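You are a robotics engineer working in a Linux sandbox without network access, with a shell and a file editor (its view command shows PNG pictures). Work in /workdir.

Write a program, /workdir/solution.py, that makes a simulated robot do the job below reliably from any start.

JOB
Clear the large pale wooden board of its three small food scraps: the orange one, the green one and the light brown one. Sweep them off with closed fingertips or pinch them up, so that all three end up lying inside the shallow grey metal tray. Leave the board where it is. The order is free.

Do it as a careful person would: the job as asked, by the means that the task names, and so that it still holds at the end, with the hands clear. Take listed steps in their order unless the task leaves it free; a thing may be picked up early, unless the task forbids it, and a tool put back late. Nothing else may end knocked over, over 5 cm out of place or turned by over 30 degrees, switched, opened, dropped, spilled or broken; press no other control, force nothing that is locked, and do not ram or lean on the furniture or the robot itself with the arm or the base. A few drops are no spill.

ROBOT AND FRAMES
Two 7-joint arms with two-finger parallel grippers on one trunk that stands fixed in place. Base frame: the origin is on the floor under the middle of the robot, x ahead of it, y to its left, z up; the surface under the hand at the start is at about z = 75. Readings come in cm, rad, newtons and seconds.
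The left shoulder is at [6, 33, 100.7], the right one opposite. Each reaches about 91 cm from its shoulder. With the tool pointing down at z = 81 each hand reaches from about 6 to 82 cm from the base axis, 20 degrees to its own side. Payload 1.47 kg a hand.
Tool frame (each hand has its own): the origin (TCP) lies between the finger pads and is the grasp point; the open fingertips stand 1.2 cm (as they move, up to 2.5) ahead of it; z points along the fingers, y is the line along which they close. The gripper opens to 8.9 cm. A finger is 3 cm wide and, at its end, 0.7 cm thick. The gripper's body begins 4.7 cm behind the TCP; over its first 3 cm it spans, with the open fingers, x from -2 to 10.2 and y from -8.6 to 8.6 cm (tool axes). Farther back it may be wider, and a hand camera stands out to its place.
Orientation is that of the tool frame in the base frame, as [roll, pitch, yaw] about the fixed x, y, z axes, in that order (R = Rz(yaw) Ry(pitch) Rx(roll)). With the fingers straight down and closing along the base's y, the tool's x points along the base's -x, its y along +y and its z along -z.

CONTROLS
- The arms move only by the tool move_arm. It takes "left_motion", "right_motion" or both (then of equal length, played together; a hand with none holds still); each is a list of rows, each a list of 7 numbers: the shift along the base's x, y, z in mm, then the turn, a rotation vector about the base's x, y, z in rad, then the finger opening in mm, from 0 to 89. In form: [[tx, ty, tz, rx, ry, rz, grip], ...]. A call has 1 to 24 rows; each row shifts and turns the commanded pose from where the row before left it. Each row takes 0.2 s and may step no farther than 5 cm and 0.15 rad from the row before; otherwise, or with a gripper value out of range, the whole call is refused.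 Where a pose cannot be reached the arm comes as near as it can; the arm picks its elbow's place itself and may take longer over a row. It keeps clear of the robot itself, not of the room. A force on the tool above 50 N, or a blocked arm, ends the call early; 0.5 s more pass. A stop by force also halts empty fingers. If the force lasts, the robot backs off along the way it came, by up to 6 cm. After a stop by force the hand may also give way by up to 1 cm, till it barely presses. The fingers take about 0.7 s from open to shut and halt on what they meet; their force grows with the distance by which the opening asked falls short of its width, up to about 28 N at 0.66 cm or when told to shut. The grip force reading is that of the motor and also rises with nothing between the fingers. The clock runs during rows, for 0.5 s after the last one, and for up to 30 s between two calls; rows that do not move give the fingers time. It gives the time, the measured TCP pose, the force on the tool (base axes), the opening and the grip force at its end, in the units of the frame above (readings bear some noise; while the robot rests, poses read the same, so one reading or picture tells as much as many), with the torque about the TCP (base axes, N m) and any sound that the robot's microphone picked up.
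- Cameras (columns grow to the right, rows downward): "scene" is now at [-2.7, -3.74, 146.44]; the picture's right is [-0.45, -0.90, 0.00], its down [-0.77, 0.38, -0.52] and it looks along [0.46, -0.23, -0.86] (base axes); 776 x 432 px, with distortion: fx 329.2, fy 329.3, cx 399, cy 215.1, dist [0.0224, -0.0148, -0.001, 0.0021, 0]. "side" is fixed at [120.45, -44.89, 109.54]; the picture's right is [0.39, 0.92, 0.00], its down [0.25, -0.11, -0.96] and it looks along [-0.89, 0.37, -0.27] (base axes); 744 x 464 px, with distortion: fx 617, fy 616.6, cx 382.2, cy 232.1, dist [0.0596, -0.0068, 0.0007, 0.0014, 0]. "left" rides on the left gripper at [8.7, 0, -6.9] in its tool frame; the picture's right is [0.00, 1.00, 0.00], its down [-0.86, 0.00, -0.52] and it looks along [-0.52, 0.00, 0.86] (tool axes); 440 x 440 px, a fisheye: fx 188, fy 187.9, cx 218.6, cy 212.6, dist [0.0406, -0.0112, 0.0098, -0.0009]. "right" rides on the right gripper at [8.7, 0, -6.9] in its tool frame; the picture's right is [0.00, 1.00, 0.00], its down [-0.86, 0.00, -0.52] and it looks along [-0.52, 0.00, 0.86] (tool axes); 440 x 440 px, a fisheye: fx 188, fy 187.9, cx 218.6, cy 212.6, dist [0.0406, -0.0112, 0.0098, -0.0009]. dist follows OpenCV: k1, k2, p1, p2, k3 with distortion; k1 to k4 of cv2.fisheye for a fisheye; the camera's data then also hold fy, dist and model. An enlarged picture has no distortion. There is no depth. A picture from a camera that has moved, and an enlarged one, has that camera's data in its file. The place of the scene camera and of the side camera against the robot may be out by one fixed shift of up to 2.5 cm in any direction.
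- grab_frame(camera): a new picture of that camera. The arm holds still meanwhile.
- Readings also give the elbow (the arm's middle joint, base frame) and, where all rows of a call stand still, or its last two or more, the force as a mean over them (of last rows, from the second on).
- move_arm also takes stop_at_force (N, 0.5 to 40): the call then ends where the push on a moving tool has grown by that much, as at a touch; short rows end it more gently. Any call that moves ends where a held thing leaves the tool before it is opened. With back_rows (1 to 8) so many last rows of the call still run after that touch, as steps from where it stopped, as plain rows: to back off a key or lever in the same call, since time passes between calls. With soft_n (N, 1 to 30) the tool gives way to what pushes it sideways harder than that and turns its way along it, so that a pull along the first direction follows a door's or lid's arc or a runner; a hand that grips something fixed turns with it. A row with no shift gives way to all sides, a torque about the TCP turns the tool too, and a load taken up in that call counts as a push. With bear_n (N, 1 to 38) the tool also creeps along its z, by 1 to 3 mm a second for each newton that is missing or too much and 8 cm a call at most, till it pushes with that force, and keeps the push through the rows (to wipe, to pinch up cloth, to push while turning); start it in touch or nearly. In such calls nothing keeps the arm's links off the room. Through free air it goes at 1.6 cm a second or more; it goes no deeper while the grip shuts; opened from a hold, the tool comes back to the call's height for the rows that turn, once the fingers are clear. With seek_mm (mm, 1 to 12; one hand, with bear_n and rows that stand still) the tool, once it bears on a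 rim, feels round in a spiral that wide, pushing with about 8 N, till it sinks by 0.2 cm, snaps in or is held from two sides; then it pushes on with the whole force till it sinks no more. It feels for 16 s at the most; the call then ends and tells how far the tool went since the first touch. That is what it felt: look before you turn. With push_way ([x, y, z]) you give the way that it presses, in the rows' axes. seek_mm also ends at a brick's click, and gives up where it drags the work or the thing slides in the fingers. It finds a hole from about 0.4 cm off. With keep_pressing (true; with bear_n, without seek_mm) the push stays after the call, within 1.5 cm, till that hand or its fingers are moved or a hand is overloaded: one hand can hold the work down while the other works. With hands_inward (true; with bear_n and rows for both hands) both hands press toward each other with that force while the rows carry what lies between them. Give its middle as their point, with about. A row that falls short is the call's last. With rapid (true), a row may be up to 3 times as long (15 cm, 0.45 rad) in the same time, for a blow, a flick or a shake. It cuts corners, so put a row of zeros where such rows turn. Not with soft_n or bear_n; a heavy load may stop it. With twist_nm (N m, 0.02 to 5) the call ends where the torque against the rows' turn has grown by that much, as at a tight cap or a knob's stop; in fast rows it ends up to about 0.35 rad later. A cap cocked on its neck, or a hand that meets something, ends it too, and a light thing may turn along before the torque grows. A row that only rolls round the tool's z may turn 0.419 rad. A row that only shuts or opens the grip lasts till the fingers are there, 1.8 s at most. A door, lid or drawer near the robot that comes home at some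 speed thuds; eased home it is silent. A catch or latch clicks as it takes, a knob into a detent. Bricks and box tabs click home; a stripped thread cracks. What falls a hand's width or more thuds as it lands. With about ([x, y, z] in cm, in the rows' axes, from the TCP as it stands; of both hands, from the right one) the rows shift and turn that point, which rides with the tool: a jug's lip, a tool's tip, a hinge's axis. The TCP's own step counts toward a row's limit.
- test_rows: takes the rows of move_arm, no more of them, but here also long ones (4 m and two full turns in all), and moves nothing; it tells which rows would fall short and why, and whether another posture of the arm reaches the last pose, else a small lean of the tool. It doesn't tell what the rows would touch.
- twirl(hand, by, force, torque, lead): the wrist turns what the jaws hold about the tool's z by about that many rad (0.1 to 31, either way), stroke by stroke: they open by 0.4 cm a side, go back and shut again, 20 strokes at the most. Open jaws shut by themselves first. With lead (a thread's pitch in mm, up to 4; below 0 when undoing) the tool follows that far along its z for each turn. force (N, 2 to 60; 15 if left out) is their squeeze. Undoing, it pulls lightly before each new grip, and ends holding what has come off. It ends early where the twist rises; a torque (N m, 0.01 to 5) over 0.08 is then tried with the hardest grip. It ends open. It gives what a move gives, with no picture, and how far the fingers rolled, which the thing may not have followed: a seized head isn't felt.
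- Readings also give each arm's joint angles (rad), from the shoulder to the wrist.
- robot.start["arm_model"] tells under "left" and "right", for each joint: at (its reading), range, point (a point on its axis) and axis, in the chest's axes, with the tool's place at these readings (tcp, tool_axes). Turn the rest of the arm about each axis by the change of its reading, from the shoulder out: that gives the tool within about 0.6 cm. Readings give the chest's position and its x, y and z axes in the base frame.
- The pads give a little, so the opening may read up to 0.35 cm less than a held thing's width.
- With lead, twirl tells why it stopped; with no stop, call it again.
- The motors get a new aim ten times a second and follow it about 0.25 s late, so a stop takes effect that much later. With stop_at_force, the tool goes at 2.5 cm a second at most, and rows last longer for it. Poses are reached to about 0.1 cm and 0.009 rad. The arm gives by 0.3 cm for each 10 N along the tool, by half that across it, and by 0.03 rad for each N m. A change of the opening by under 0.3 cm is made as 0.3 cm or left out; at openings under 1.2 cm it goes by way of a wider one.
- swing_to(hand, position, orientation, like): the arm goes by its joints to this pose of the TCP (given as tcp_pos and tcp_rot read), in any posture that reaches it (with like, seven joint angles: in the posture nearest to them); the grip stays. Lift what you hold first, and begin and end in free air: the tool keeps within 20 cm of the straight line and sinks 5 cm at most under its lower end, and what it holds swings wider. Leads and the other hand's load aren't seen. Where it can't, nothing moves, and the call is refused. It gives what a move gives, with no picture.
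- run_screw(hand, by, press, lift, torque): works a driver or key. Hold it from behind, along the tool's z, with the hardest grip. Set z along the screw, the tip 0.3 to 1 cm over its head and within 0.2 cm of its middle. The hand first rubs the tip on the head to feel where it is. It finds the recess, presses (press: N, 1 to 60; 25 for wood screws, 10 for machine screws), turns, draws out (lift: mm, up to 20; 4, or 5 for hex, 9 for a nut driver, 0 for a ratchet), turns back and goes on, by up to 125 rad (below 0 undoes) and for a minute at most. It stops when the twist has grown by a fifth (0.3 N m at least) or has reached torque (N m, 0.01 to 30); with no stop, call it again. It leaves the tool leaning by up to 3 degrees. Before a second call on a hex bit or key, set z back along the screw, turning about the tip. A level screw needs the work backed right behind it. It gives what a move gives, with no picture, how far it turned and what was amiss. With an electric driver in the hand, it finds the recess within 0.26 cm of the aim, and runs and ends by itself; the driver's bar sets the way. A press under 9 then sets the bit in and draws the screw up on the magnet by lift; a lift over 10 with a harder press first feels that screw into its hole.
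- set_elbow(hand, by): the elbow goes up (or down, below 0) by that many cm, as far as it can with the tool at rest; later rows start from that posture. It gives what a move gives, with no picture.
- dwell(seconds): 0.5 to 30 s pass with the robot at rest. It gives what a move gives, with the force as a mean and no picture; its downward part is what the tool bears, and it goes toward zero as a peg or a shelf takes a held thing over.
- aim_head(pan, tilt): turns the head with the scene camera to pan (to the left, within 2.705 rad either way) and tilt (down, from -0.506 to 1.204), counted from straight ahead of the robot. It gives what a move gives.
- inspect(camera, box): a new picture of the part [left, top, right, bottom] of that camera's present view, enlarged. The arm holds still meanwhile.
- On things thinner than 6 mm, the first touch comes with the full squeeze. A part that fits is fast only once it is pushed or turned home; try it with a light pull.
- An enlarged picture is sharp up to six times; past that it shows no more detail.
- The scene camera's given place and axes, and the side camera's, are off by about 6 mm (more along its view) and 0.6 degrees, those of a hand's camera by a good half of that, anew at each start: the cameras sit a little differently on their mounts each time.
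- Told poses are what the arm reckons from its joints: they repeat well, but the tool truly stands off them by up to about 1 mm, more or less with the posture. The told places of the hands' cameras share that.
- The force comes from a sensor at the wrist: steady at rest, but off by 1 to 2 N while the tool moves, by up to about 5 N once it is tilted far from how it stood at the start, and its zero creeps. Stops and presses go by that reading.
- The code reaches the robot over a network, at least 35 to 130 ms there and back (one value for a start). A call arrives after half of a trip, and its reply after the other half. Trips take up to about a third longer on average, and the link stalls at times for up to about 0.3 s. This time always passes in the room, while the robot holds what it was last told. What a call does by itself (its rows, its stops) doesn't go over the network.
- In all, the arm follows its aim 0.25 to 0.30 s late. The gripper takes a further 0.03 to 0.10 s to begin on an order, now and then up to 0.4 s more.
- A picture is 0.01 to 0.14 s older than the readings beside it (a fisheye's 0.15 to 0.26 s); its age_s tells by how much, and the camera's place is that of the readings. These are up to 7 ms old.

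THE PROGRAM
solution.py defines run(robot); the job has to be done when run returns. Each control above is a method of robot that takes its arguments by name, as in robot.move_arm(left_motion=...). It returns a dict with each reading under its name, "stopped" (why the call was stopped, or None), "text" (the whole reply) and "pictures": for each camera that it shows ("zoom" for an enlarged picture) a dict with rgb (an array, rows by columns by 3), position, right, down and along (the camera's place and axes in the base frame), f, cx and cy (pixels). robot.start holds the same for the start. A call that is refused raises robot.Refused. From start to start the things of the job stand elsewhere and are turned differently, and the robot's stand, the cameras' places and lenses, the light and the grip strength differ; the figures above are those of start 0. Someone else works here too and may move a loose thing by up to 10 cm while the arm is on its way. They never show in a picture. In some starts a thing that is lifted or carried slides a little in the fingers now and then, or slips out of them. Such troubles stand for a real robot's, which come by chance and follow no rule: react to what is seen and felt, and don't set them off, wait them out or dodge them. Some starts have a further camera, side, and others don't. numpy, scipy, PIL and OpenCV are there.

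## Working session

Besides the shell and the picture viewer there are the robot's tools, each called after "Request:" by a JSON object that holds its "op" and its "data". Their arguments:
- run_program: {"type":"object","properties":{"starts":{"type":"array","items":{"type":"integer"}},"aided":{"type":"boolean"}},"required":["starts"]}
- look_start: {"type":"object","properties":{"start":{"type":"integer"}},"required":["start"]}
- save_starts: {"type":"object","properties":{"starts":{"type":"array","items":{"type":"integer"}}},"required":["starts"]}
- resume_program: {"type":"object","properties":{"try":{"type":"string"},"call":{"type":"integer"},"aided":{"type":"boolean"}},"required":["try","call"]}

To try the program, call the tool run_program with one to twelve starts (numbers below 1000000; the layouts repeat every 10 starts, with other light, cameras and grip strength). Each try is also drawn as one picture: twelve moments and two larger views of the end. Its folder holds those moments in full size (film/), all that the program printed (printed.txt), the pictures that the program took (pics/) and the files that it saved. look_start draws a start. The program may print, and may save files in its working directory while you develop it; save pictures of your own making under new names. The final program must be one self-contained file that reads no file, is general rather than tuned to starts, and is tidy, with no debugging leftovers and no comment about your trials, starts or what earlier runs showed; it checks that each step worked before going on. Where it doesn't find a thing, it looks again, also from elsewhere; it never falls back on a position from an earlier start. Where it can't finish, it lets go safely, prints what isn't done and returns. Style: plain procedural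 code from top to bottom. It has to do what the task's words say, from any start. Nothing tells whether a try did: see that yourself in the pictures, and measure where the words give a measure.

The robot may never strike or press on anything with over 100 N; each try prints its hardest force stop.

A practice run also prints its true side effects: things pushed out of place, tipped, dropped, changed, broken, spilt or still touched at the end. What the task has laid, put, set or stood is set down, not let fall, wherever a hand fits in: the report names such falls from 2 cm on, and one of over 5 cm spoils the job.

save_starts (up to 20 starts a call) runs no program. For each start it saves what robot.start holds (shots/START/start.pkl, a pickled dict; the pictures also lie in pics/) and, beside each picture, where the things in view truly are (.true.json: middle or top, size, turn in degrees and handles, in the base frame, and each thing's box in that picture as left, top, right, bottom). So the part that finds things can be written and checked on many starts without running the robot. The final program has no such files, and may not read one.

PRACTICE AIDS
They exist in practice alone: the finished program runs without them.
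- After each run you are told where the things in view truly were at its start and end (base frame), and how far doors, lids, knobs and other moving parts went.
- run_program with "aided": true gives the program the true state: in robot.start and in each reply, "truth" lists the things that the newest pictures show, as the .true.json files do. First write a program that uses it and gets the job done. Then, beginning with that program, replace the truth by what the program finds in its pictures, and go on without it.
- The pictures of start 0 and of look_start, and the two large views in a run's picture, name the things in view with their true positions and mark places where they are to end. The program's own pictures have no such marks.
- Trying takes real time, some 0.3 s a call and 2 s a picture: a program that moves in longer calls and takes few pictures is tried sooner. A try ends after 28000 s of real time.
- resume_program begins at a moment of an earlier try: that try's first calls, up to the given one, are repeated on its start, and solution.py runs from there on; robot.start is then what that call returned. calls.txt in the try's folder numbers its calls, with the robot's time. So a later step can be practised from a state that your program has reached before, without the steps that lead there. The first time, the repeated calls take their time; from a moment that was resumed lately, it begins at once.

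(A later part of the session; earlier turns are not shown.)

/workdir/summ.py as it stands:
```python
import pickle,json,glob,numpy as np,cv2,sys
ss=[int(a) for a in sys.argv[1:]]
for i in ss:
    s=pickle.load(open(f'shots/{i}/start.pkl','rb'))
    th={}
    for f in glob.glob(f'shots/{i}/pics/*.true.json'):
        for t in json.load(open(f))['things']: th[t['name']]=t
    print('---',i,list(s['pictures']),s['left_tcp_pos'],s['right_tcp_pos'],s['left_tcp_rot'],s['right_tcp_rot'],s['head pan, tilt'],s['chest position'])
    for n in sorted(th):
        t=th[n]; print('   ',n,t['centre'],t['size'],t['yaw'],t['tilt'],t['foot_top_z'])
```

View /workdir/pics/scenes0.png

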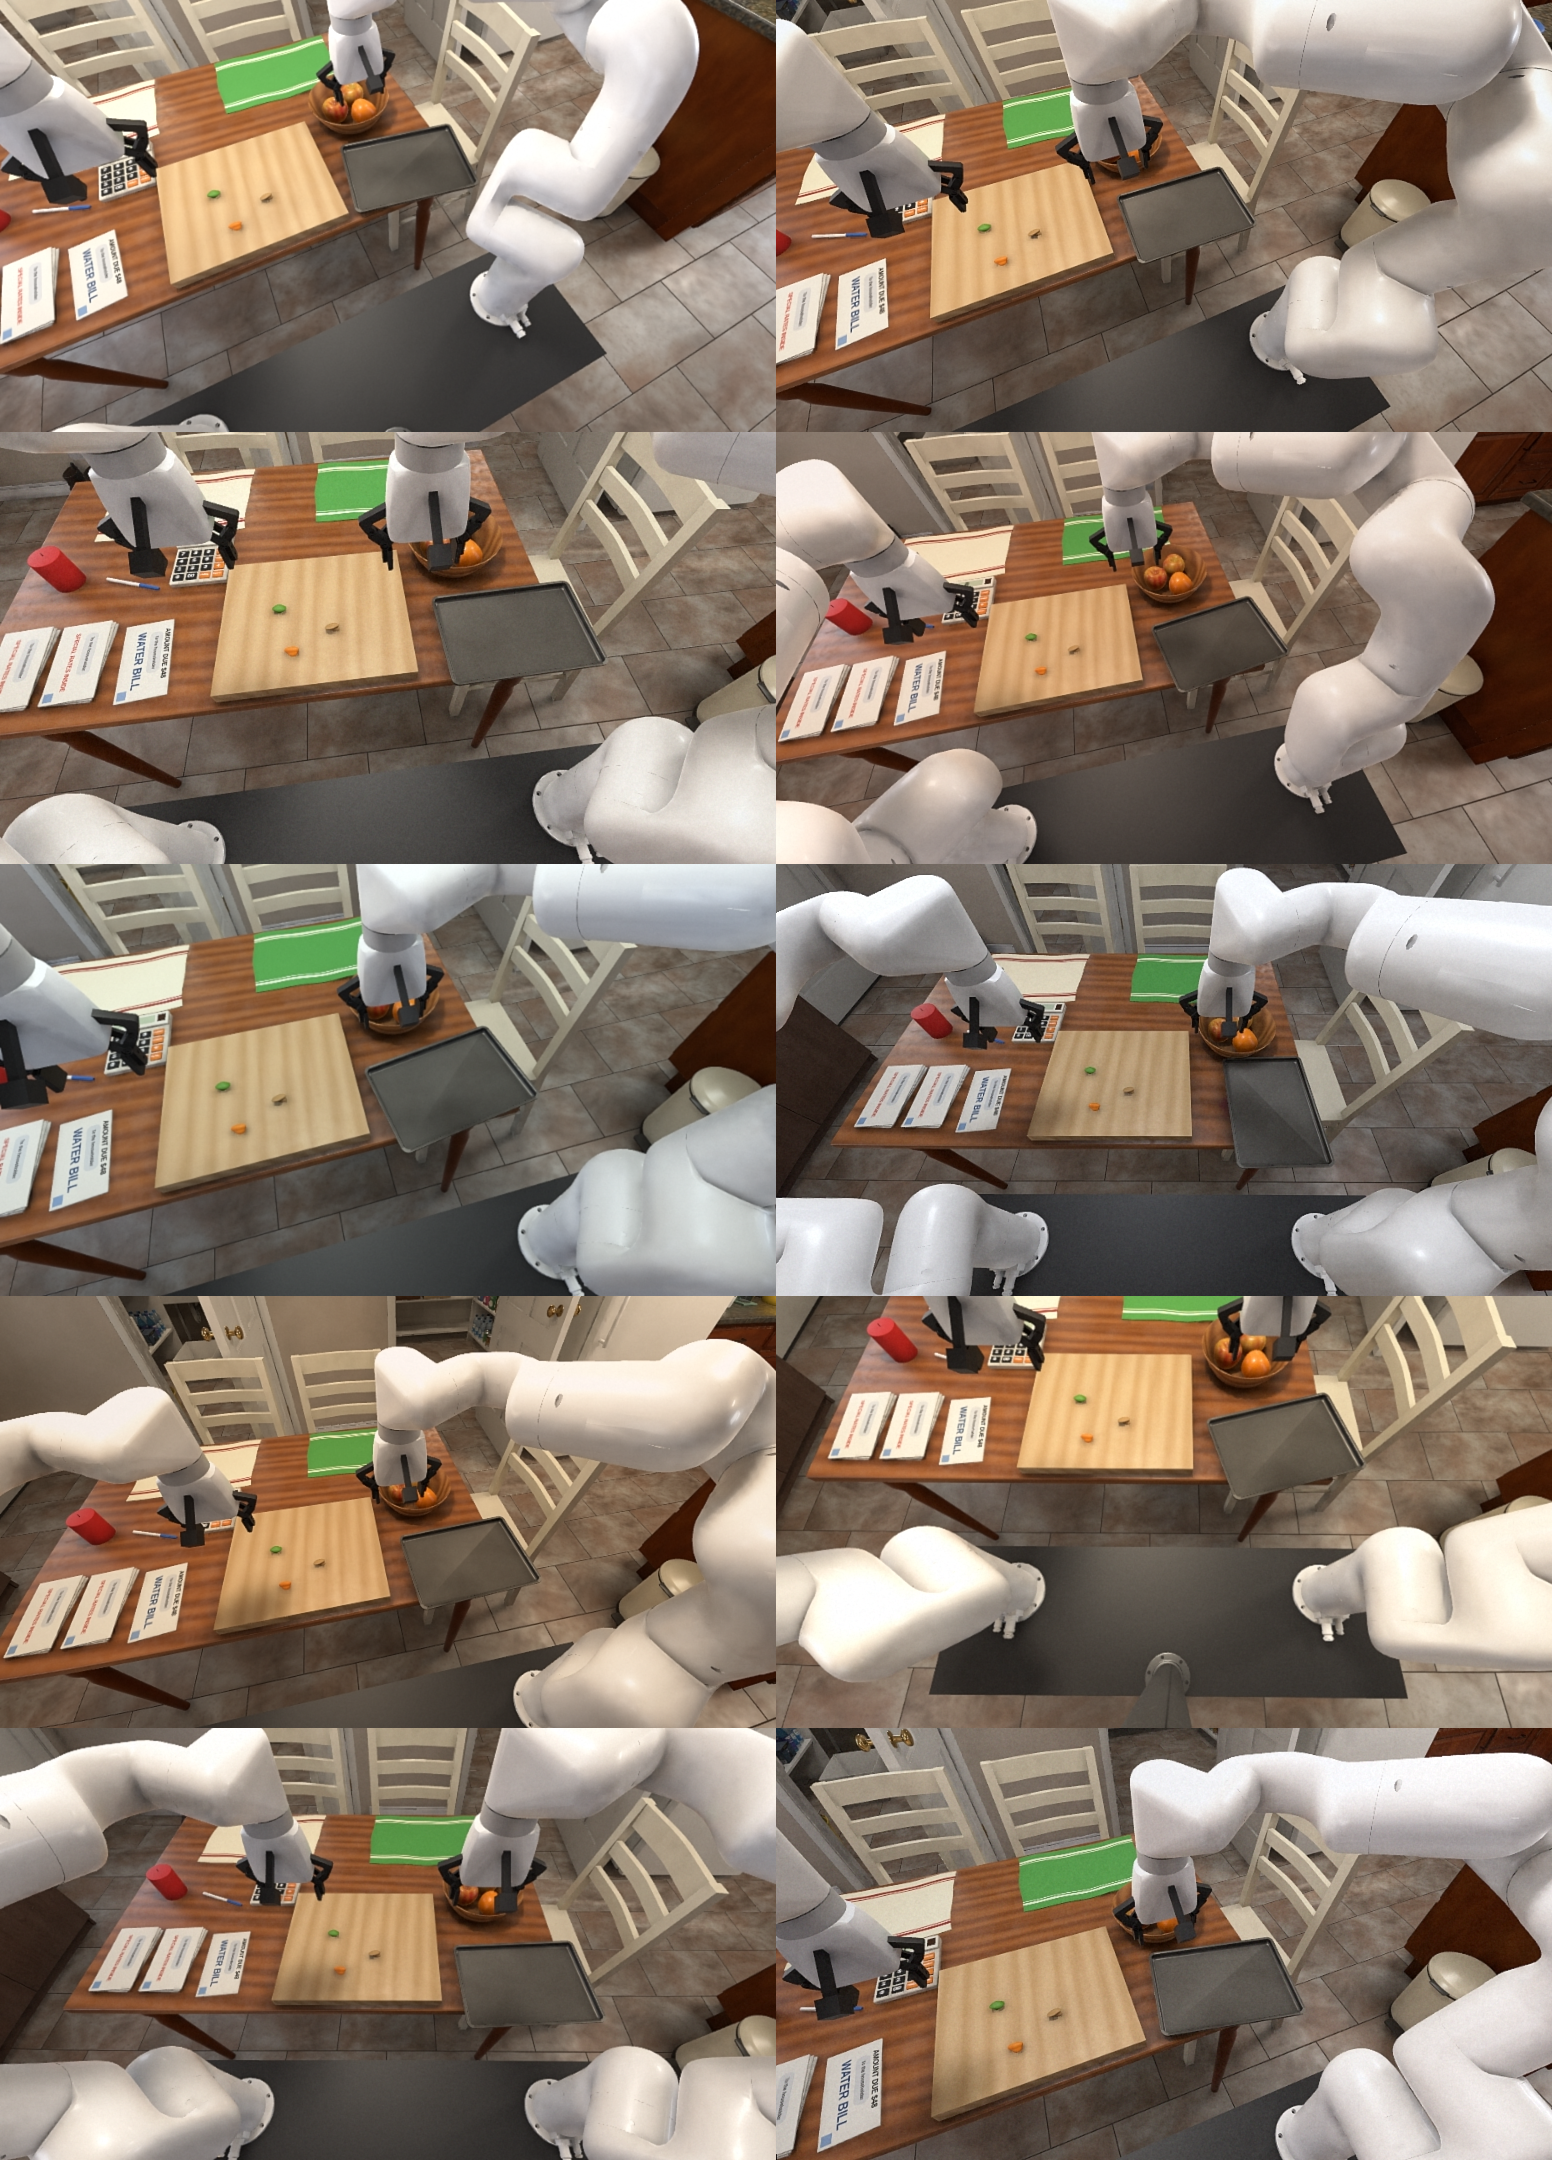

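View /workdir/pics/scenes1.png

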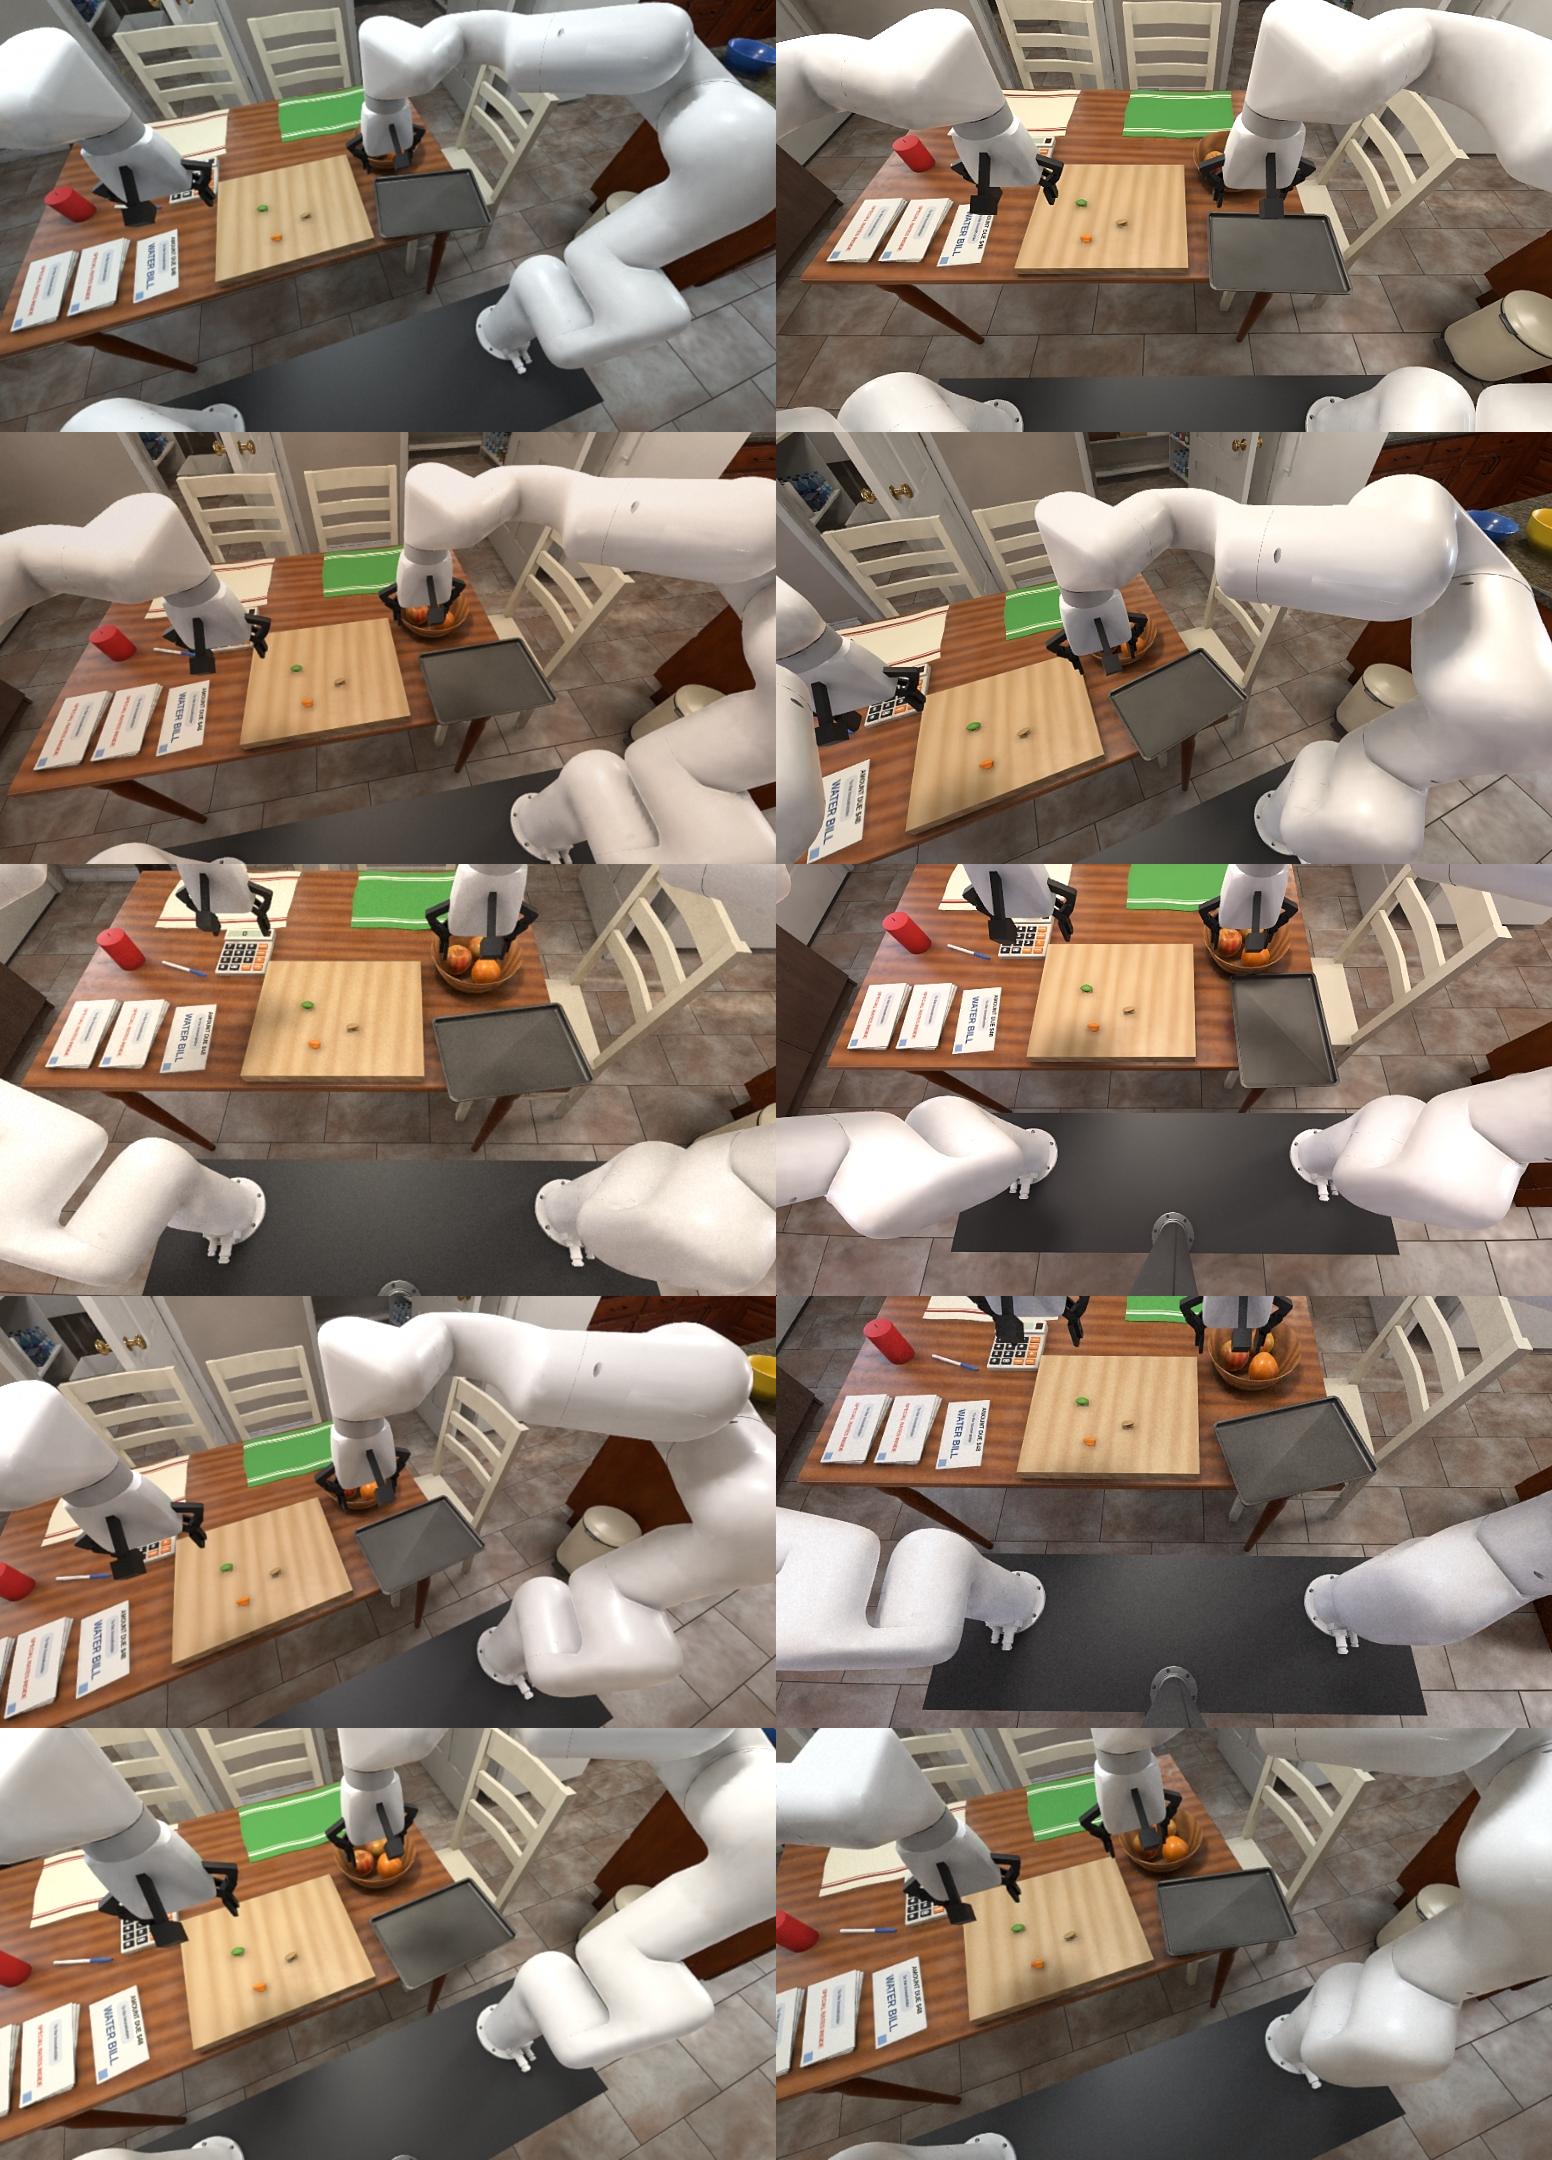

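```bash
cd /workdir; sed -i "s/print('   ',n,t\['centre'\].*/print('   ',n,[t.get(k) for k in ('centre','size','yaw','tilt','foot_top_z')]) if ('scrap' in n or 'sheet' in n or 'board' in n or 'bowl' in n) else None/" summ.py; python3 summ.py $(seq 0 19)
```

```text
--- 0 ['scene', 'right', 'left', 'side'] [40.81, 21.79, 109.0] [54.92, -22.28, 98.78] [-3.142, 0.0, -3.141] [-3.141, 0.0, -3.14] [-0.463, 1.03] [0.01, 0.01, 100.68]
    cookie sheet [[47.9, -31.0, 76.0], [23.0, 33.0, 2.0], -10.0, 0, [75.0, 77.0]]
    fruit bowl [[75.0, -25.0, 78.6], [24.0, 22.8, 7.1], 90.0, 0, [75.0, 82.1]]
    lime scrap [[59.4, 18.4, 78.7], [3.4, 2.4, 1.6], 90.0, 8, [77.6, 79.8]]
    orange peel scrap [[47.5, 15.5, 78.8], [3.4, 2.4, 1.6], 90.0, 5, [77.8, 79.7]]
    potato scrap [[52.7, 6.6, 78.7], [3.4, 2.4, 1.6], 91.0, 13, [77.5, 79.9]]
    spare shelf board [[57.5, 10.5, 76.5], [36.0, 42.0, 3.0], -180.0, 0, [75.0, 78.0]]
--- 1 ['scene', 'right', 'left', 'side'] [41.54, 20.4, 106.7] [37.69, -10.58, 108.18] [3.141, 0.0, -3.141] [-3.14, 0.0, -3.142] [-0.396, 0.939] [0.01, -0.01, 100.71]
    cookie sheet [[45.4, -27.8, 76.0], [23.0, 33.0, 2.0], 178.0, 0, [75.0, 77.0]]
    lime scrap [[59.4, 23.4, 78.7], [3.4, 2.4, 1.6], 90.0, 8, [77.6, 79.8]]
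    orange peel scrap [[47.5, 20.5, 78.8], [3.4, 2.4, 1.6], 90.0, 5, [77.8, 79.7]]
    potato scrap [[52.7, 11.6, 78.7], [3.4, 2.4, 1.6], 91.0, 13, [77.5, 79.9]]
    spare shelf board [[57.5, 15.5, 76.5], [36.0, 42.0, 3.0], -180.0, 0, [75.0, 78.0]]
--- 2 ['scene', 'right', 'left', 'side'] [40.73, 21.94, 107.64] [37.73, -10.47, 107.37] [3.141, 0.0, -3.141] [3.14, 0.002, -3.14] [-0.127, 1.011] [0.01, -0.0, 100.7]
    cookie sheet [[43.1, -33.8, 76.0], [23.0, 33.0, 2.0], -179.0, 0, [75.0, 77.0]]
    lime scrap [[54.4, 18.4, 78.7], [3.4, 2.4, 1.6], 90.0, 8, [77.6, 79.8]]
    orange peel scrap [[42.5, 15.5, 78.8], [3.4, 2.4, 1.6], 90.0, 5, [77.8, 79.7]]
    potato scrap [[47.7, 6.6, 78.7], [3.4, 2.4, 1.6], 91.0, 13, [77.5, 79.9]]
    spare shelf board [[52.5, 10.5, 76.5], [36.0, 42.0, 3.0], -180.0, 0, [75.0, 78.0]]
--- 3 ['scene', 'right', 'left', 'side'] [41.17, 33.96, 103.04] [51.52, -3.9, 102.56] [3.141, -0.002, 3.142] [-3.14, 0.0, 3.14] [-0.222, 0.979] [-0.01, -0.0, 100.69]
    cookie sheet [[43.3, -23.9, 76.0], [23.0, 33.0, 2.0], 9.0, 0, [75.0, 77.0]]
    fruit bowl [[70.0, -15.0, 78.6], [24.0, 22.8, 7.1], 90.0, 0, [75.0, 82.1]]
    lime scrap [[54.4, 28.4, 78.7], [3.4, 2.4, 1.6], 90.0, 8, [77.6, 79.8]]
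    orange peel scrap [[42.5, 25.5, 78.8], [3.4, 2.4, 1.6], 90.0, 5, [77.8, 79.7]]
    potato scrap [[47.7, 16.6, 78.7], [3.4, 2.4, 1.6], 91.0, 13, [77.5, 79.9]]
    spare shelf board [[52.5, 20.5, 76.5], [36.0, 42.0, 3.0], -180.0, 0, [75.0, 78.0]]
--- 4 ['scene', 'right', 'left', 'side'] [37.28, 27.34, 109.08] [44.27, -13.48, 101.16] [3.142, 0.0, 3.141] [3.142, 0.0, -3.142] [-0.272, 0.976] [0.01, -0.0, 100.7]
    cookie sheet [[42.6, -26.2, 76.0], [23.0, 33.0, 2.0], 9.0, 0, [75.0, 77.0]]
    fruit bowl [[70.0, -20.0, 78.6], [24.0, 22.8, 7.1], 90.0, 0, [75.0, 82.1]]
    lime scrap [[54.4, 23.4, 78.7], [3.4, 2.4, 1.6], 90.0, 8, [77.6, 79.8]]
    orange peel scrap [[42.5, 20.5, 78.8], [3.4, 2.4, 1.6], 90.0, 5, [77.8, 79.7]]
    potato scrap [[47.7, 11.6, 78.7], [3.4, 2.4, 1.6], 91.0, 13, [77.5, 79.9]]
    spare shelf board [[52.5, 15.5, 76.5], [36.0, 42.0, 3.0], -180.0, 0, [75.0, 78.0]]
--- 5 ['scene', 'right', 'left', 'side'] [41.81, 32.19, 102.46] [45.02, -10.56, 101.85] [3.141, 0.0, -3.142] [3.141, 0.0, -3.14] [0.009, 0.981] [0.0, 0.01, 100.71]
    cookie sheet [[38.9, -27.7, 76.0], [23.0, 33.0, 2.0], -89.0, 0, [75.0, 77.0]]
    fruit bowl [[65.0, -20.0, 78.6], [24.0, 22.8, 7.1], 90.0, 0, [75.0, 82.1]]
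    lime scrap [[49.4, 23.4, 78.7], [3.4, 2.4, 1.6], 90.0, 8, [77.6, 79.8]]
    orange peel scrap [[37.5, 20.5, 78.8], [3.4, 2.4, 1.6], 90.0, 5, [77.8, 79.7]]
    potato scrap [[42.7, 11.6, 78.7], [3.4, 2.4, 1.6], 91.0, 13, [77.5, 79.9]]
    spare shelf board [[47.5, 15.5, 76.5], [36.0, 42.0, 3.0], -180.0, 0, [75.0, 78.0]]
--- 6 ['scene', 'right', 'left', 'side'] [45.06, 26.62, 100.77] [45.22, -9.91, 103.43] [-3.141, 0.0, 3.141] [3.142, 0.0, -3.141] [-0.202, 0.84] [0.01, -0.0, 100.71]
    cookie sheet [[42.3, -28.9, 76.0], [23.0, 33.0, 2.0], 3.0, 0, [75.0, 77.0]]
    fruit bowl [[70.0, -20.0, 78.6], [24.0, 22.8, 7.1], 90.0, 0, [75.0, 82.1]]
    lime scrap [[54.4, 23.4, 78.7], [3.4, 2.4, 1.6], 90.0, 8, [77.6, 79.8]]
    orange peel scrap [[42.5, 20.5, 78.8], [3.4, 2.4, 1.6], 90.0, 5, [77.8, 79.7]]
    potato scrap [[47.7, 11.6, 78.7], [3.4, 2.4, 1.6], 91.0, 13, [77.5, 79.9]]
    spare shelf board [[52.5, 15.5, 76.5], [36.0, 42.0, 3.0], -180.0, 0, [75.0, 78.0]]
--- 7 ['scene', 'right', 'left', 'side'] [38.29, 25.95, 106.57] [43.37, -16.11, 104.13] [-3.141, 0.0, 3.142] [3.141, 0.0, -3.14] [0.003, 1.182] [-0.01, 0.01, 100.68]
    cookie sheet [[42.7, -28.3, 76.0], [23.0, 33.0, 2.0], 16.0, 0, [75.0, 77.0]]
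    fruit bowl [[70.0, -20.0, 78.6], [24.0, 22.8, 7.1], 90.0, 0, [75.0, 82.1]]
    lime scrap [[54.4, 23.4, 78.7], [3.4, 2.4, 1.6], 90.0, 8, [77.6, 79.8]]
    orange peel scrap [[42.5, 20.5, 78.8], [3.4, 2.4, 1.6], 90.0, 5, [77.8, 79.7]]
    potato scrap [[47.7, 11.6, 78.7], [3.4, 2.4, 1.6], 91.0, 13, [77.5, 79.9]]
    spare shelf board [[52.5, 15.5, 76.5], [36.0, 42.0, 3.0], -180.0, 0, [75.0, 78.0]]
--- 8 ['scene', 'right', 'left', 'side'] [41.27, 20.95, 103.73] [36.35, -14.5, 107.93] [-3.142, 0.0, 3.142] [-3.14, 0.0, -3.138] [0.0, 0.958] [0.01, -0.0, 100.68]
    cookie sheet [[35.7, -32.5, 76.0], [23.0, 33.0, 2.0], -177.0, 0, [75.0, 77.0]]
    lime scrap [[49.4, 18.4, 78.7], [3.4, 2.4, 1.6], 90.0, 8, [77.6, 79.8]]
    orange peel scrap [[37.5, 15.5, 78.8], [3.4, 2.4, 1.6], 90.0, 5, [77.8, 79.7]]
    potato scrap [[42.7, 6.6, 78.7], [3.4, 2.4, 1.6], 91.0, 13, [77.5, 79.9]]
    spare shelf board [[47.5, 10.5, 76.5], [36.0, 42.0, 3.0], -180.0, 0, [75.0, 78.0]]
--- 9 ['scene', 'right', 'left', 'side'] [45.46, 26.24, 103.19] [42.55, -18.26, 102.0] [-3.141, 0.0, -3.14] [3.141, 0.0, 3.142] [-0.37, 0.86] [-0.01, 0.01, 100.68]
    cookie sheet [[42.9, -32.9, 76.0], [23.0, 33.0, 2.0], -11.0, 0, [75.0, 77.0]]
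    fruit bowl [[70.0, -25.0, 78.6], [24.0, 22.8, 7.1], 90.0, 0, [75.0, 82.1]]
    lime scrap [[54.4, 18.4, 78.7], [3.4, 2.4, 1.6], 90.0, 8, [77.6, 79.8]]
    orange peel scrap [[42.5, 15.5, 78.8], [3.4, 2.4, 1.6], 90.0, 5, [77.8, 79.7]]
    potato scrap [[47.7, 6.6, 78.7], [3.4, 2.4, 1.6], 91.0, 13, [77.5, 79.9]]
    spare shelf board [[52.5, 10.5, 76.5], [36.0, 42.0, 3.0], -180.0, 0, [75.0, 78.0]]
--- 10 ['scene', 'right', 'left', 'side'] [39.59, 23.98, 106.88] [43.34, -16.22, 101.85] [-3.142, 0.0, -3.14] [3.14, 0.0, -3.139] [-0.333, 0.939] [0.0, -0.01, 100.71]
    cookie sheet [[47.9, -31.0, 76.0], [23.0, 33.0, 2.0], -10.0, 0, [75.0, 77.0]]
    fruit bowl [[75.0, -25.0, 78.6], [24.0, 22.8, 7.1], 90.0, 0, [75.0, 82.1]]
    lime scrap [[59.4, 18.4, 78.7], [3.4, 2.4, 1.6], 90.0, 8, [77.6, 79.8]]
    orange peel scrap [[47.5, 15.5, 78.8], [3.4, 2.4, 1.6], 90.0, 5, [77.8, 79.7]]
    potato scrap [[52.7, 6.6, 78.7], [3.4, 2.4, 1.6], 91.0, 13, [77.5, 79.9]]
    spare shelf board [[57.5, 10.5, 76.5], [36.0, 42.0, 3.0], -180.0, 0, [75.0, 78.0]]
--- 11 ['scene', 'right', 'left', 'side'] [39.24, 24.56, 105.2] [36.58, -13.87, 107.62] [3.142, 0.0, -3.14] [-3.14, 0.0, -3.14] [-0.01, 0.916] [-0.01, 0.02, 100.7]
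    cookie sheet [[45.4, -27.8, 76.0], [23.0, 33.0, 2.0], 178.0, 0, [75.0, 77.0]]
    lime scrap [[59.4, 23.4, 78.7], [3.4, 2.4, 1.6], 90.0, 8, [77.6, 79.8]]
    orange peel scrap [[47.5, 20.5, 78.8], [3.4, 2.4, 1.6], 90.0, 5, [77.8, 79.7]]
    potato scrap [[52.7, 11.6, 78.7], [3.4, 2.4, 1.6], 91.0, 13, [77.5, 79.9]]
    spare shelf board [[57.5, 15.5, 76.5], [36.0, 42.0, 3.0], -180.0, 0, [75.0, 78.0]]
--- 12 ['scene', 'right', 'left', 'side'] [40.15, 22.9, 104.51] [44.19, -13.91, 104.15] [-3.141, -0.002, 3.14] [-3.142, -0.001, 3.141] [-0.185, 0.885] [0.0, -0.0, 100.71]
    cookie sheet [[43.1, -33.8, 76.0], [23.0, 33.0, 2.0], -179.0, 0, [75.0, 77.0]]
    fruit bowl [[70.0, -25.0, 78.6], [24.0, 22.8, 7.1], 90.0, 0, [75.0, 82.1]]
    lime scrap [[54.4, 18.4, 78.7], [3.4, 2.4, 1.6], 90.0, 8, [77.6, 79.8]]
    orange peel scrap [[42.5, 15.5, 78.8], [3.4, 2.4, 1.6], 90.0, 5, [77.8, 79.7]]
    potato scrap [[47.7, 6.6, 78.7], [3.4, 2.4, 1.6], 91.0, 13, [77.5, 79.9]]
    spare shelf board [[52.5, 10.5, 76.5], [36.0, 42.0, 3.0], -180.0, 0, [75.0, 78.0]]
--- 13 ['scene', 'right', 'left', 'side'] [43.89, 30.42, 104.31] [38.57, -6.95, 107.02] [3.142, 0.0, 3.142] [-3.141, 0.0, -3.142] [-0.41, 0.845] [-0.01, 0.02, 100.69]
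    cookie sheet [[43.3, -23.9, 76.0], [23.0, 33.0, 2.0], 9.0, 0, [75.0, 77.0]]
    fruit bowl [[70.0, -15.0, 78.6], [24.0, 22.8, 7.1], 90.0, 0, [75.0, 82.1]]
    lime scrap [[54.4, 28.4, 78.7], [3.4, 2.4, 1.6], 90.0, 8, [77.6, 79.8]]
    orange peel scrap [[42.5, 25.5, 78.8], [3.4, 2.4, 1.6], 90.0, 5, [77.8, 79.7]]
    potato scrap [[47.7, 16.6, 78.7], [3.4, 2.4, 1.6], 91.0, 13, [77.5, 79.9]]
    spare shelf board [[52.5, 20.5, 76.5], [36.0, 42.0, 3.0], -180.0, 0, [75.0, 78.0]]
--- 14 ['scene', 'right', 'left', 'side'] [55.27, 31.54, 101.04] [44.53, -12.55, 105.01] [3.142, 0.001, 3.14] [3.141, 0.0, -3.142] [0.003, 1.079] [-0.0, 0.01, 100.7]
    cookie sheet [[42.6, -26.2, 76.0], [23.0, 33.0, 2.0], 9.0, 0, [75.0, 77.0]]
    lime scrap [[54.4, 23.4, 78.7], [3.4, 2.4, 1.6], 90.0, 8, [77.6, 79.8]]
    orange peel scrap [[42.5, 20.5, 78.8], [3.4, 2.4, 1.6], 90.0, 5, [77.8, 79.7]]
    potato scrap [[47.7, 11.6, 78.7], [3.4, 2.4, 1.6], 91.0, 13, [77.5, 79.9]]
    spare shelf board [[52.5, 15.5, 76.5], [36.0, 42.0, 3.0], -180.0, 0, [75.0, 78.0]]
--- 15 ['scene', 'right', 'left', 'side'] [40.15, 23.04, 106.32] [44.4, -13.25, 100.12] [-3.14, 0.002, 3.141] [3.14, 0.002, 3.138] [0.007, 1.201] [-0.01, -0.01, 100.71]
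    cookie sheet [[38.9, -27.7, 76.0], [23.0, 33.0, 2.0], -89.0, 0, [75.0, 77.0]]
    fruit bowl [[65.0, -20.0, 78.6], [24.0, 22.8, 7.1], 90.0, 0, [75.0, 82.1]]
    lime scrap [[49.4, 23.4, 78.7], [3.4, 2.4, 1.6], 90.0, 8, [77.6, 79.8]]
    orange peel scrap [[37.5, 20.5, 78.8], [3.4, 2.4, 1.6], 90.0, 5, [77.8, 79.7]]
    potato scrap [[42.7, 11.6, 78.7], [3.4, 2.4, 1.6], 91.0, 13, [77.5, 79.9]]
    spare shelf board [[47.5, 15.5, 76.5], [36.0, 42.0, 3.0], -180.0, 0, [75.0, 78.0]]
--- 16 ['scene', 'right', 'left', 'side'] [40.78, 21.9, 106.73] [36.93, -13.08, 109.05] [3.142, 0.0, 3.141] [-3.141, 0.0, 3.141] [-0.429, 0.874] [-0.01, -0.0, 100.7]
    cookie sheet [[42.3, -28.9, 76.0], [23.0, 33.0, 2.0], 3.0, 0, [75.0, 77.0]]
    lime scrap [[54.4, 23.4, 78.7], [3.4, 2.4, 1.6], 90.0, 8, [77.6, 79.8]]
    orange peel scrap [[42.5, 20.5, 78.8], [3.4, 2.4, 1.6], 90.0, 5, [77.8, 79.7]]
    potato scrap [[47.7, 11.6, 78.7], [3.4, 2.4, 1.6], 91.0, 13, [77.5, 79.9]]
    spare shelf board [[52.5, 15.5, 76.5], [36.0, 42.0, 3.0], -180.0, 0, [75.0, 78.0]]
--- 17 ['scene', 'right', 'left', 'side'] [41.5, 20.52, 108.74] [45.44, -8.92, 104.1] [-3.14, 0.0, -3.14] [3.141, 0.0, -3.142] [0.003, 1.168] [0.01, -0.0, 100.69]
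    cookie sheet [[42.7, -28.3, 76.0], [23.0, 33.0, 2.0], 16.0, 0, [75.0, 77.0]]
    fruit bowl [[70.0, -20.0, 78.6], [24.0, 22.8, 7.1], 90.0, 0, [75.0, 82.1]]
    lime scrap [[54.4, 23.4, 78.7], [3.4, 2.4, 1.6], 90.0, 8, [77.6, 79.8]]
    orange peel scrap [[42.5, 20.5, 78.8], [3.4, 2.4, 1.6], 90.0, 5, [77.8, 79.7]]
    potato scrap [[47.7, 11.6, 78.7], [3.4, 2.4, 1.6], 91.0, 13, [77.5, 79.9]]
    spare shelf board [[52.5, 15.5, 76.5], [36.0, 42.0, 3.0], -180.0, 0, [75.0, 78.0]]
--- 18 ['scene', 'right', 'left', 'side'] [36.67, 13.72, 107.9] [42.84, -17.55, 103.76] [-3.142, 0.001, 3.141] [-3.14, -0.002, 3.14] [-0.415, 1.051] [0.02, -0.01, 100.69]
    cookie sheet [[35.7, -32.5, 76.0], [23.0, 33.0, 2.0], -177.0, 0, [75.0, 77.0]]
    fruit bowl [[65.0, -25.0, 78.6], [24.0, 22.8, 7.1], 90.0, 0, [75.0, 82.1]]
    lime scrap [[49.4, 18.4, 78.7], [3.4, 2.4, 1.6], 90.0, 8, [77.6, 79.8]]
    orange peel scrap [[37.5, 15.5, 78.8], [3.4, 2.4, 1.6], 90.0, 5, [77.8, 79.7]]
    potato scrap [[42.7, 6.6, 78.7], [3.4, 2.4, 1.6], 91.0, 13, [77.5, 79.9]]
    spare shelf board [[47.5, 10.5, 76.5], [36.0, 42.0, 3.0], -180.0, 0, [75.0, 78.0]]
--- 19 ['scene', 'right', 'left', 'side'] [43.55, 15.58, 101.99] [44.63, -12.45, 105.27] [-3.141, 0.0, -3.142] [3.142, 0.0, 3.14] [-0.361, 1.052] [0.0, -0.0, 100.7]
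    cookie sheet [[42.9, -32.9, 76.0], [23.0, 33.0, 2.0], -11.0, 0, [75.0, 77.0]]
    fruit bowl [[70.0, -25.0, 78.6], [24.0, 22.8, 7.1], 90.0, 0, [75.0, 82.1]]
    lime scrap [[54.4, 18.4, 78.7], [3.4, 2.4, 1.6], 90.0, 8, [77.6, 79.8]]
    orange peel scrap [[42.5, 15.5, 78.8], [3.4, 2.4, 1.6], 90.0, 5, [77.8, 79.7]]
    potato scrap [[47.7, 6.6, 78.7], [3.4, 2.4, 1.6], 91.0, 13, [77.5, 79.9]]
    spare shelf board [[52.5, 10.5, 76.5], [36.0, 42.0, 3.0], -180.0, 0, [75.0, 78.0]]
```

```bash
cd /workdir; python3 - <<'E'
import pickle,numpy as np,cv2
for cam in ('right','left'):
    ims=[pickle.load(open(f'/workdir/shots/{i}/start.pkl','rb'))['pictures'][cam]['rgb'] for i in range(20)]
    rows=[np.hstack(ims[j:j+4]) for j in range(0,20,4)]
    cv2.imwrite(f'/workdir/pics/{cam}s.png',np.vstack(rows)[...,::-1])
E
```

```text
(no output)
```

View /workdir/pics/rights.png

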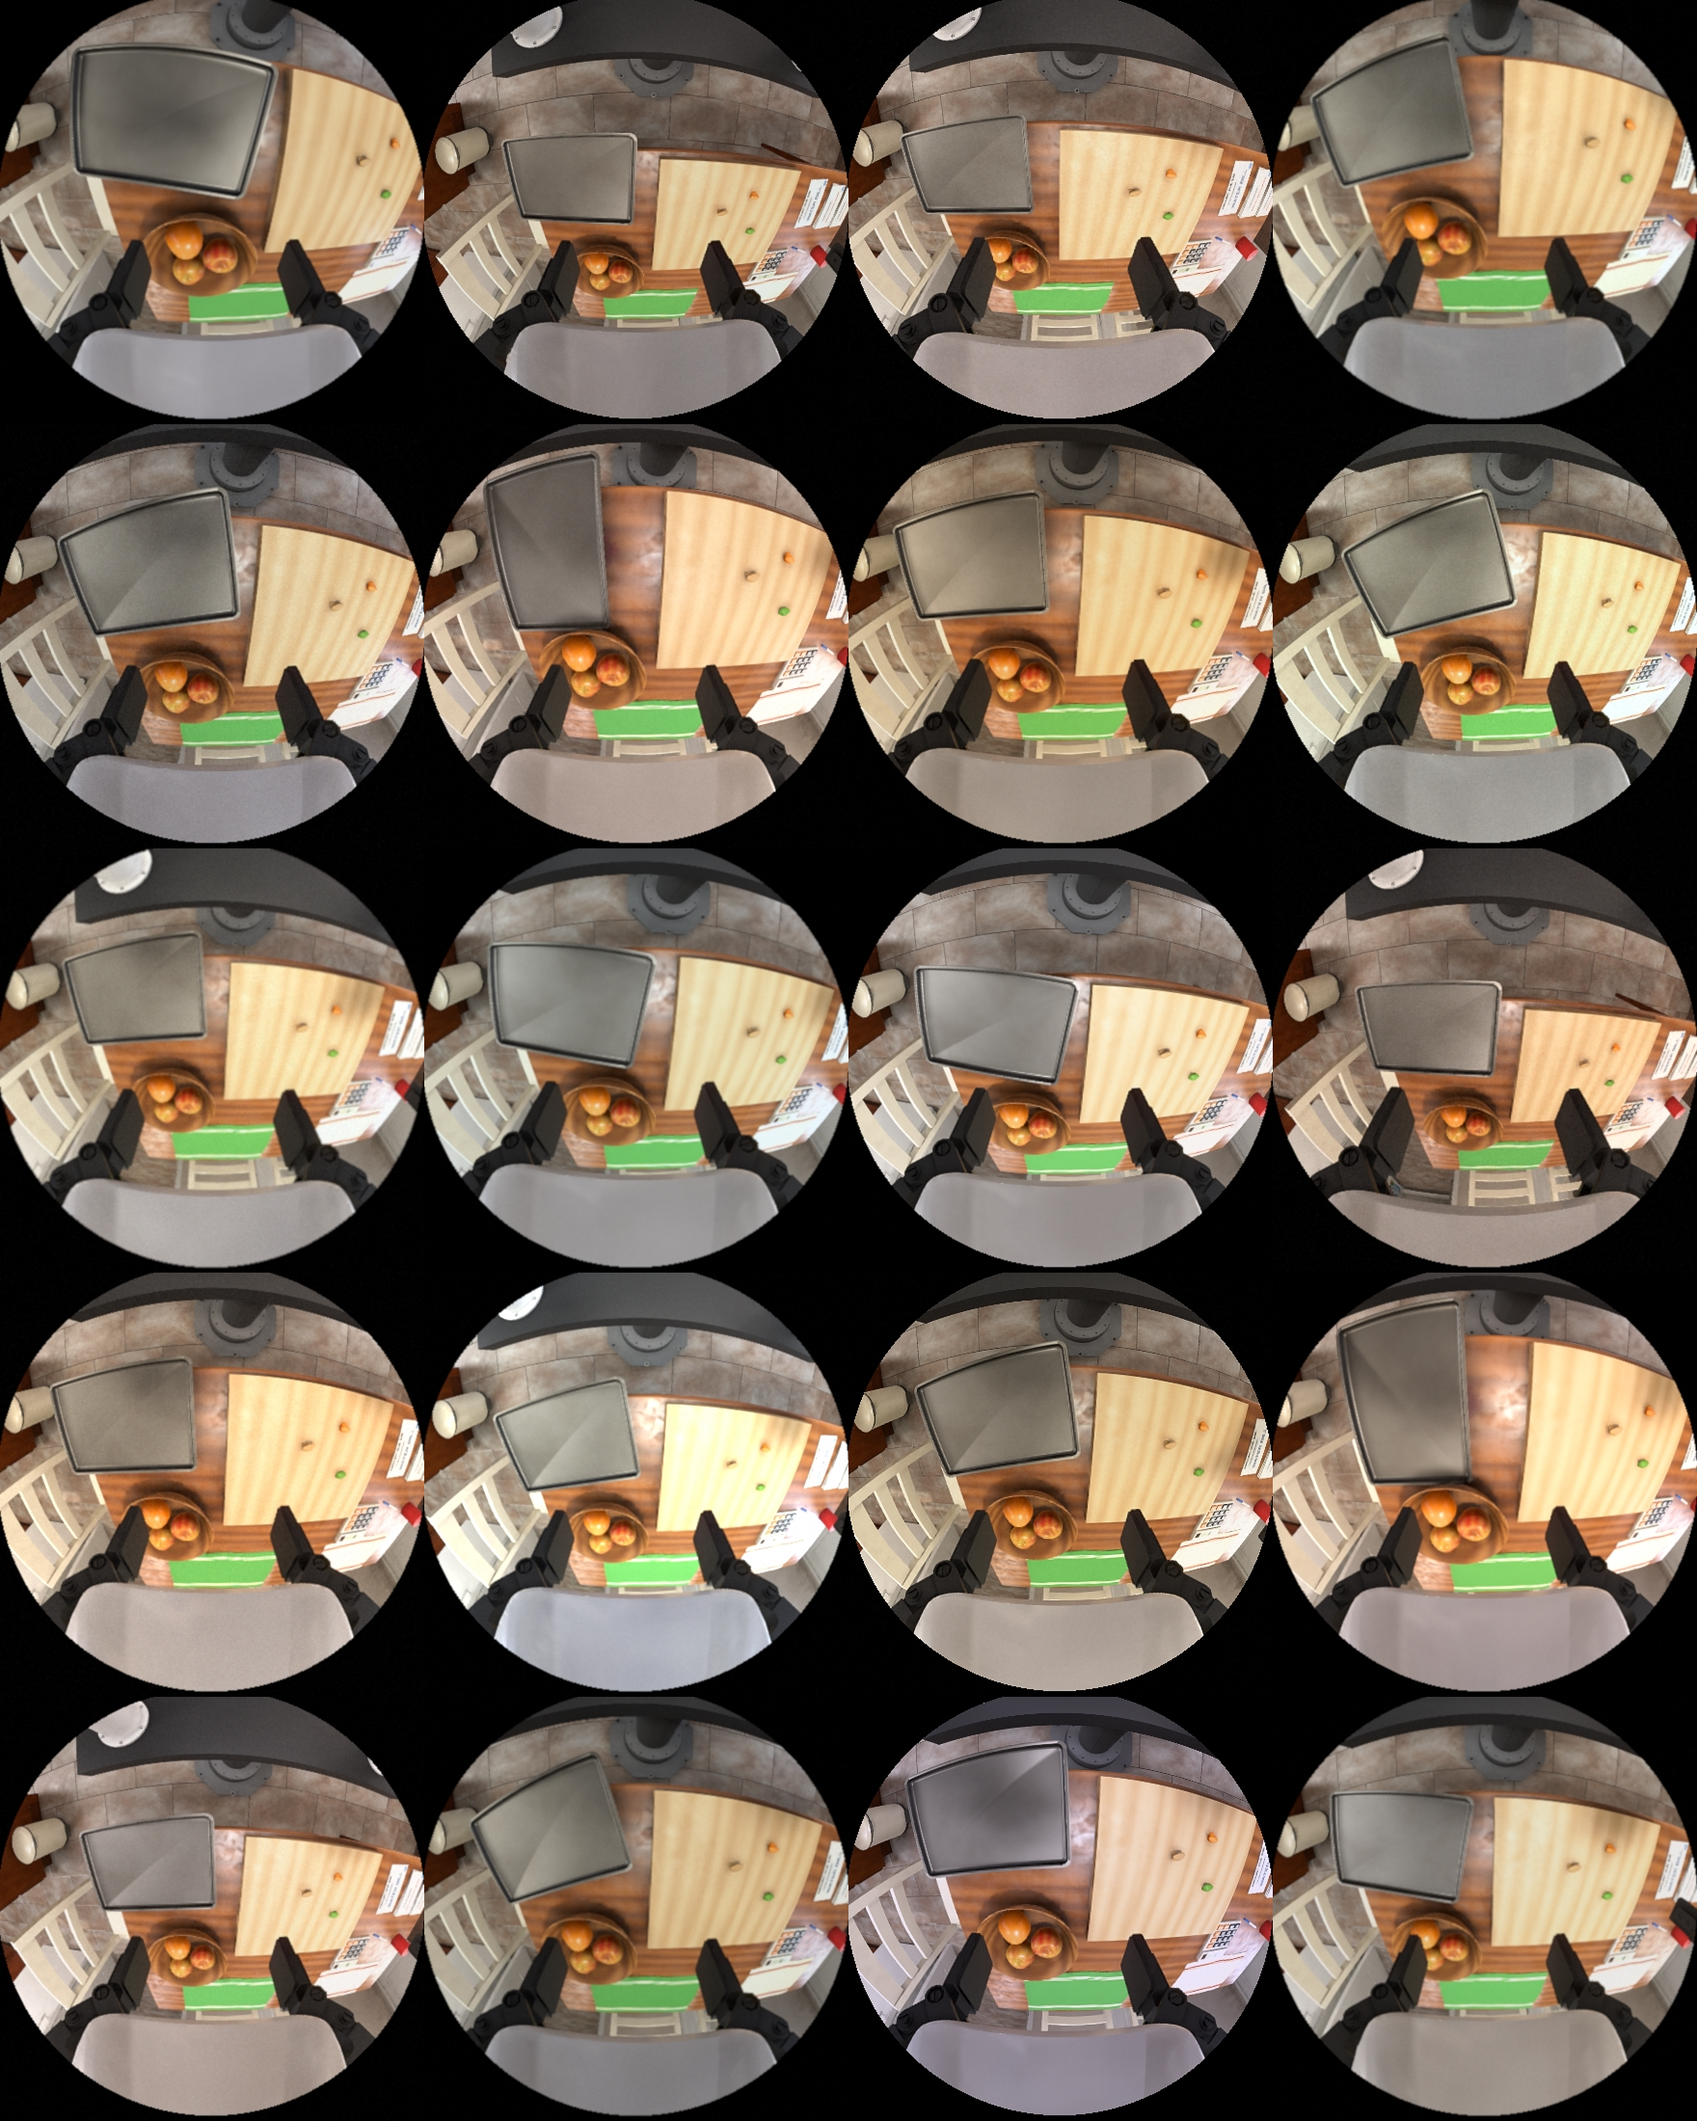

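```bash
cd /workdir; mkdir -p dev; cat > solution.py <<'E'
import numpy as np, cv2
from scipy.spatial.transform import Rotation as Rot

def down(yaw):
    return Rot.from_euler('z', yaw) * Rot.from_euler('xyz', [np.pi, 0, np.pi])

def run(robot):
    st = dict(robot.start)
    T = {t['name']: t for t in st['truth']} if isinstance(st['truth'], list) else st['truth']
    print(T.keys())
    def rows_to(hand, pos, R, grip, step=4.0, n=None):
        p = np.array(st[hand+'_tcp_pos']); R0 = Rot.from_euler('xyz', st[hand+'_tcp_rot'])
        d = np.array(pos)-p; w = (R*R0.inv()).as_rotvec()
        n = n or int(max(1, np.ceil(np.linalg.norm(d)/step), np.ceil(np.linalg.norm(w)/0.13)))
        return [list(d*10/n)+list(w/n)+[grip]]*n
    def go(hand, pos, R, grip, step=4.0, **kw):
        rows = rows_to(hand, pos, R, grip, step)
        r = robot.move_arm(**{hand+'_motion': rows}, **kw)
        st.update(r)
        print(hand, np.round(pos,2), '->', r[hand+'_tcp_pos'], r[hand+'_tcp_rot'], r[hand+'_opening'], r[hand+'_gripper_force'], r[hand+'_ft_force'], r['stopped'], r['time_s'], list(r['pictures']))
        return r
    r = go('right', [35,-45,105], down(0), 89)
    print(r['text']); print(r.keys())
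    for n in ('potato scrap','lime scrap','orange peel scrap'):
        c = np.array(T[n]['centre'])
        go('left', c+[0,0,7], down(0), 89)
        r = robot.grab_frame(camera='left')
        r = robot.inspect(camera='left', box=[178,170,258,250])
        print({k:(v if k!='rgb' else v.shape) for k,v in r['pictures']['zoom'].items()})
        print(r['text'])
    b = np.array(T['spare shelf board']['centre'])
    spot = np.array([b[0]-5, b[1]-13, 82.0])
    go('left', spot+[0,0,3], down(0), 89)
    for g in (89,70,55,45,35,24,15,0):
        go('left', spot, down(0), g)
        r = robot.move_arm(left_motion=[[0,0,0,0,0,0,g]]*3); st.update(r)
        r = go('left', spot-[0,0,4], down(0), g, step=0.25, stop_at_force=3)
    print(r['text'])
    go('left', spot+[0,0,3], down(0), 40)
    for yaw in (0,-1.57,1.57):
        for y in (-20,-24,-28,-32):
            r = robot.test_rows(left_motion=rows_to('left',[45,y,79],down(yaw),40,n=1))
            print(yaw,y,{k:v for k,v in r.items() if k not in ('pictures',)})
E
```

```text
(no output)
```

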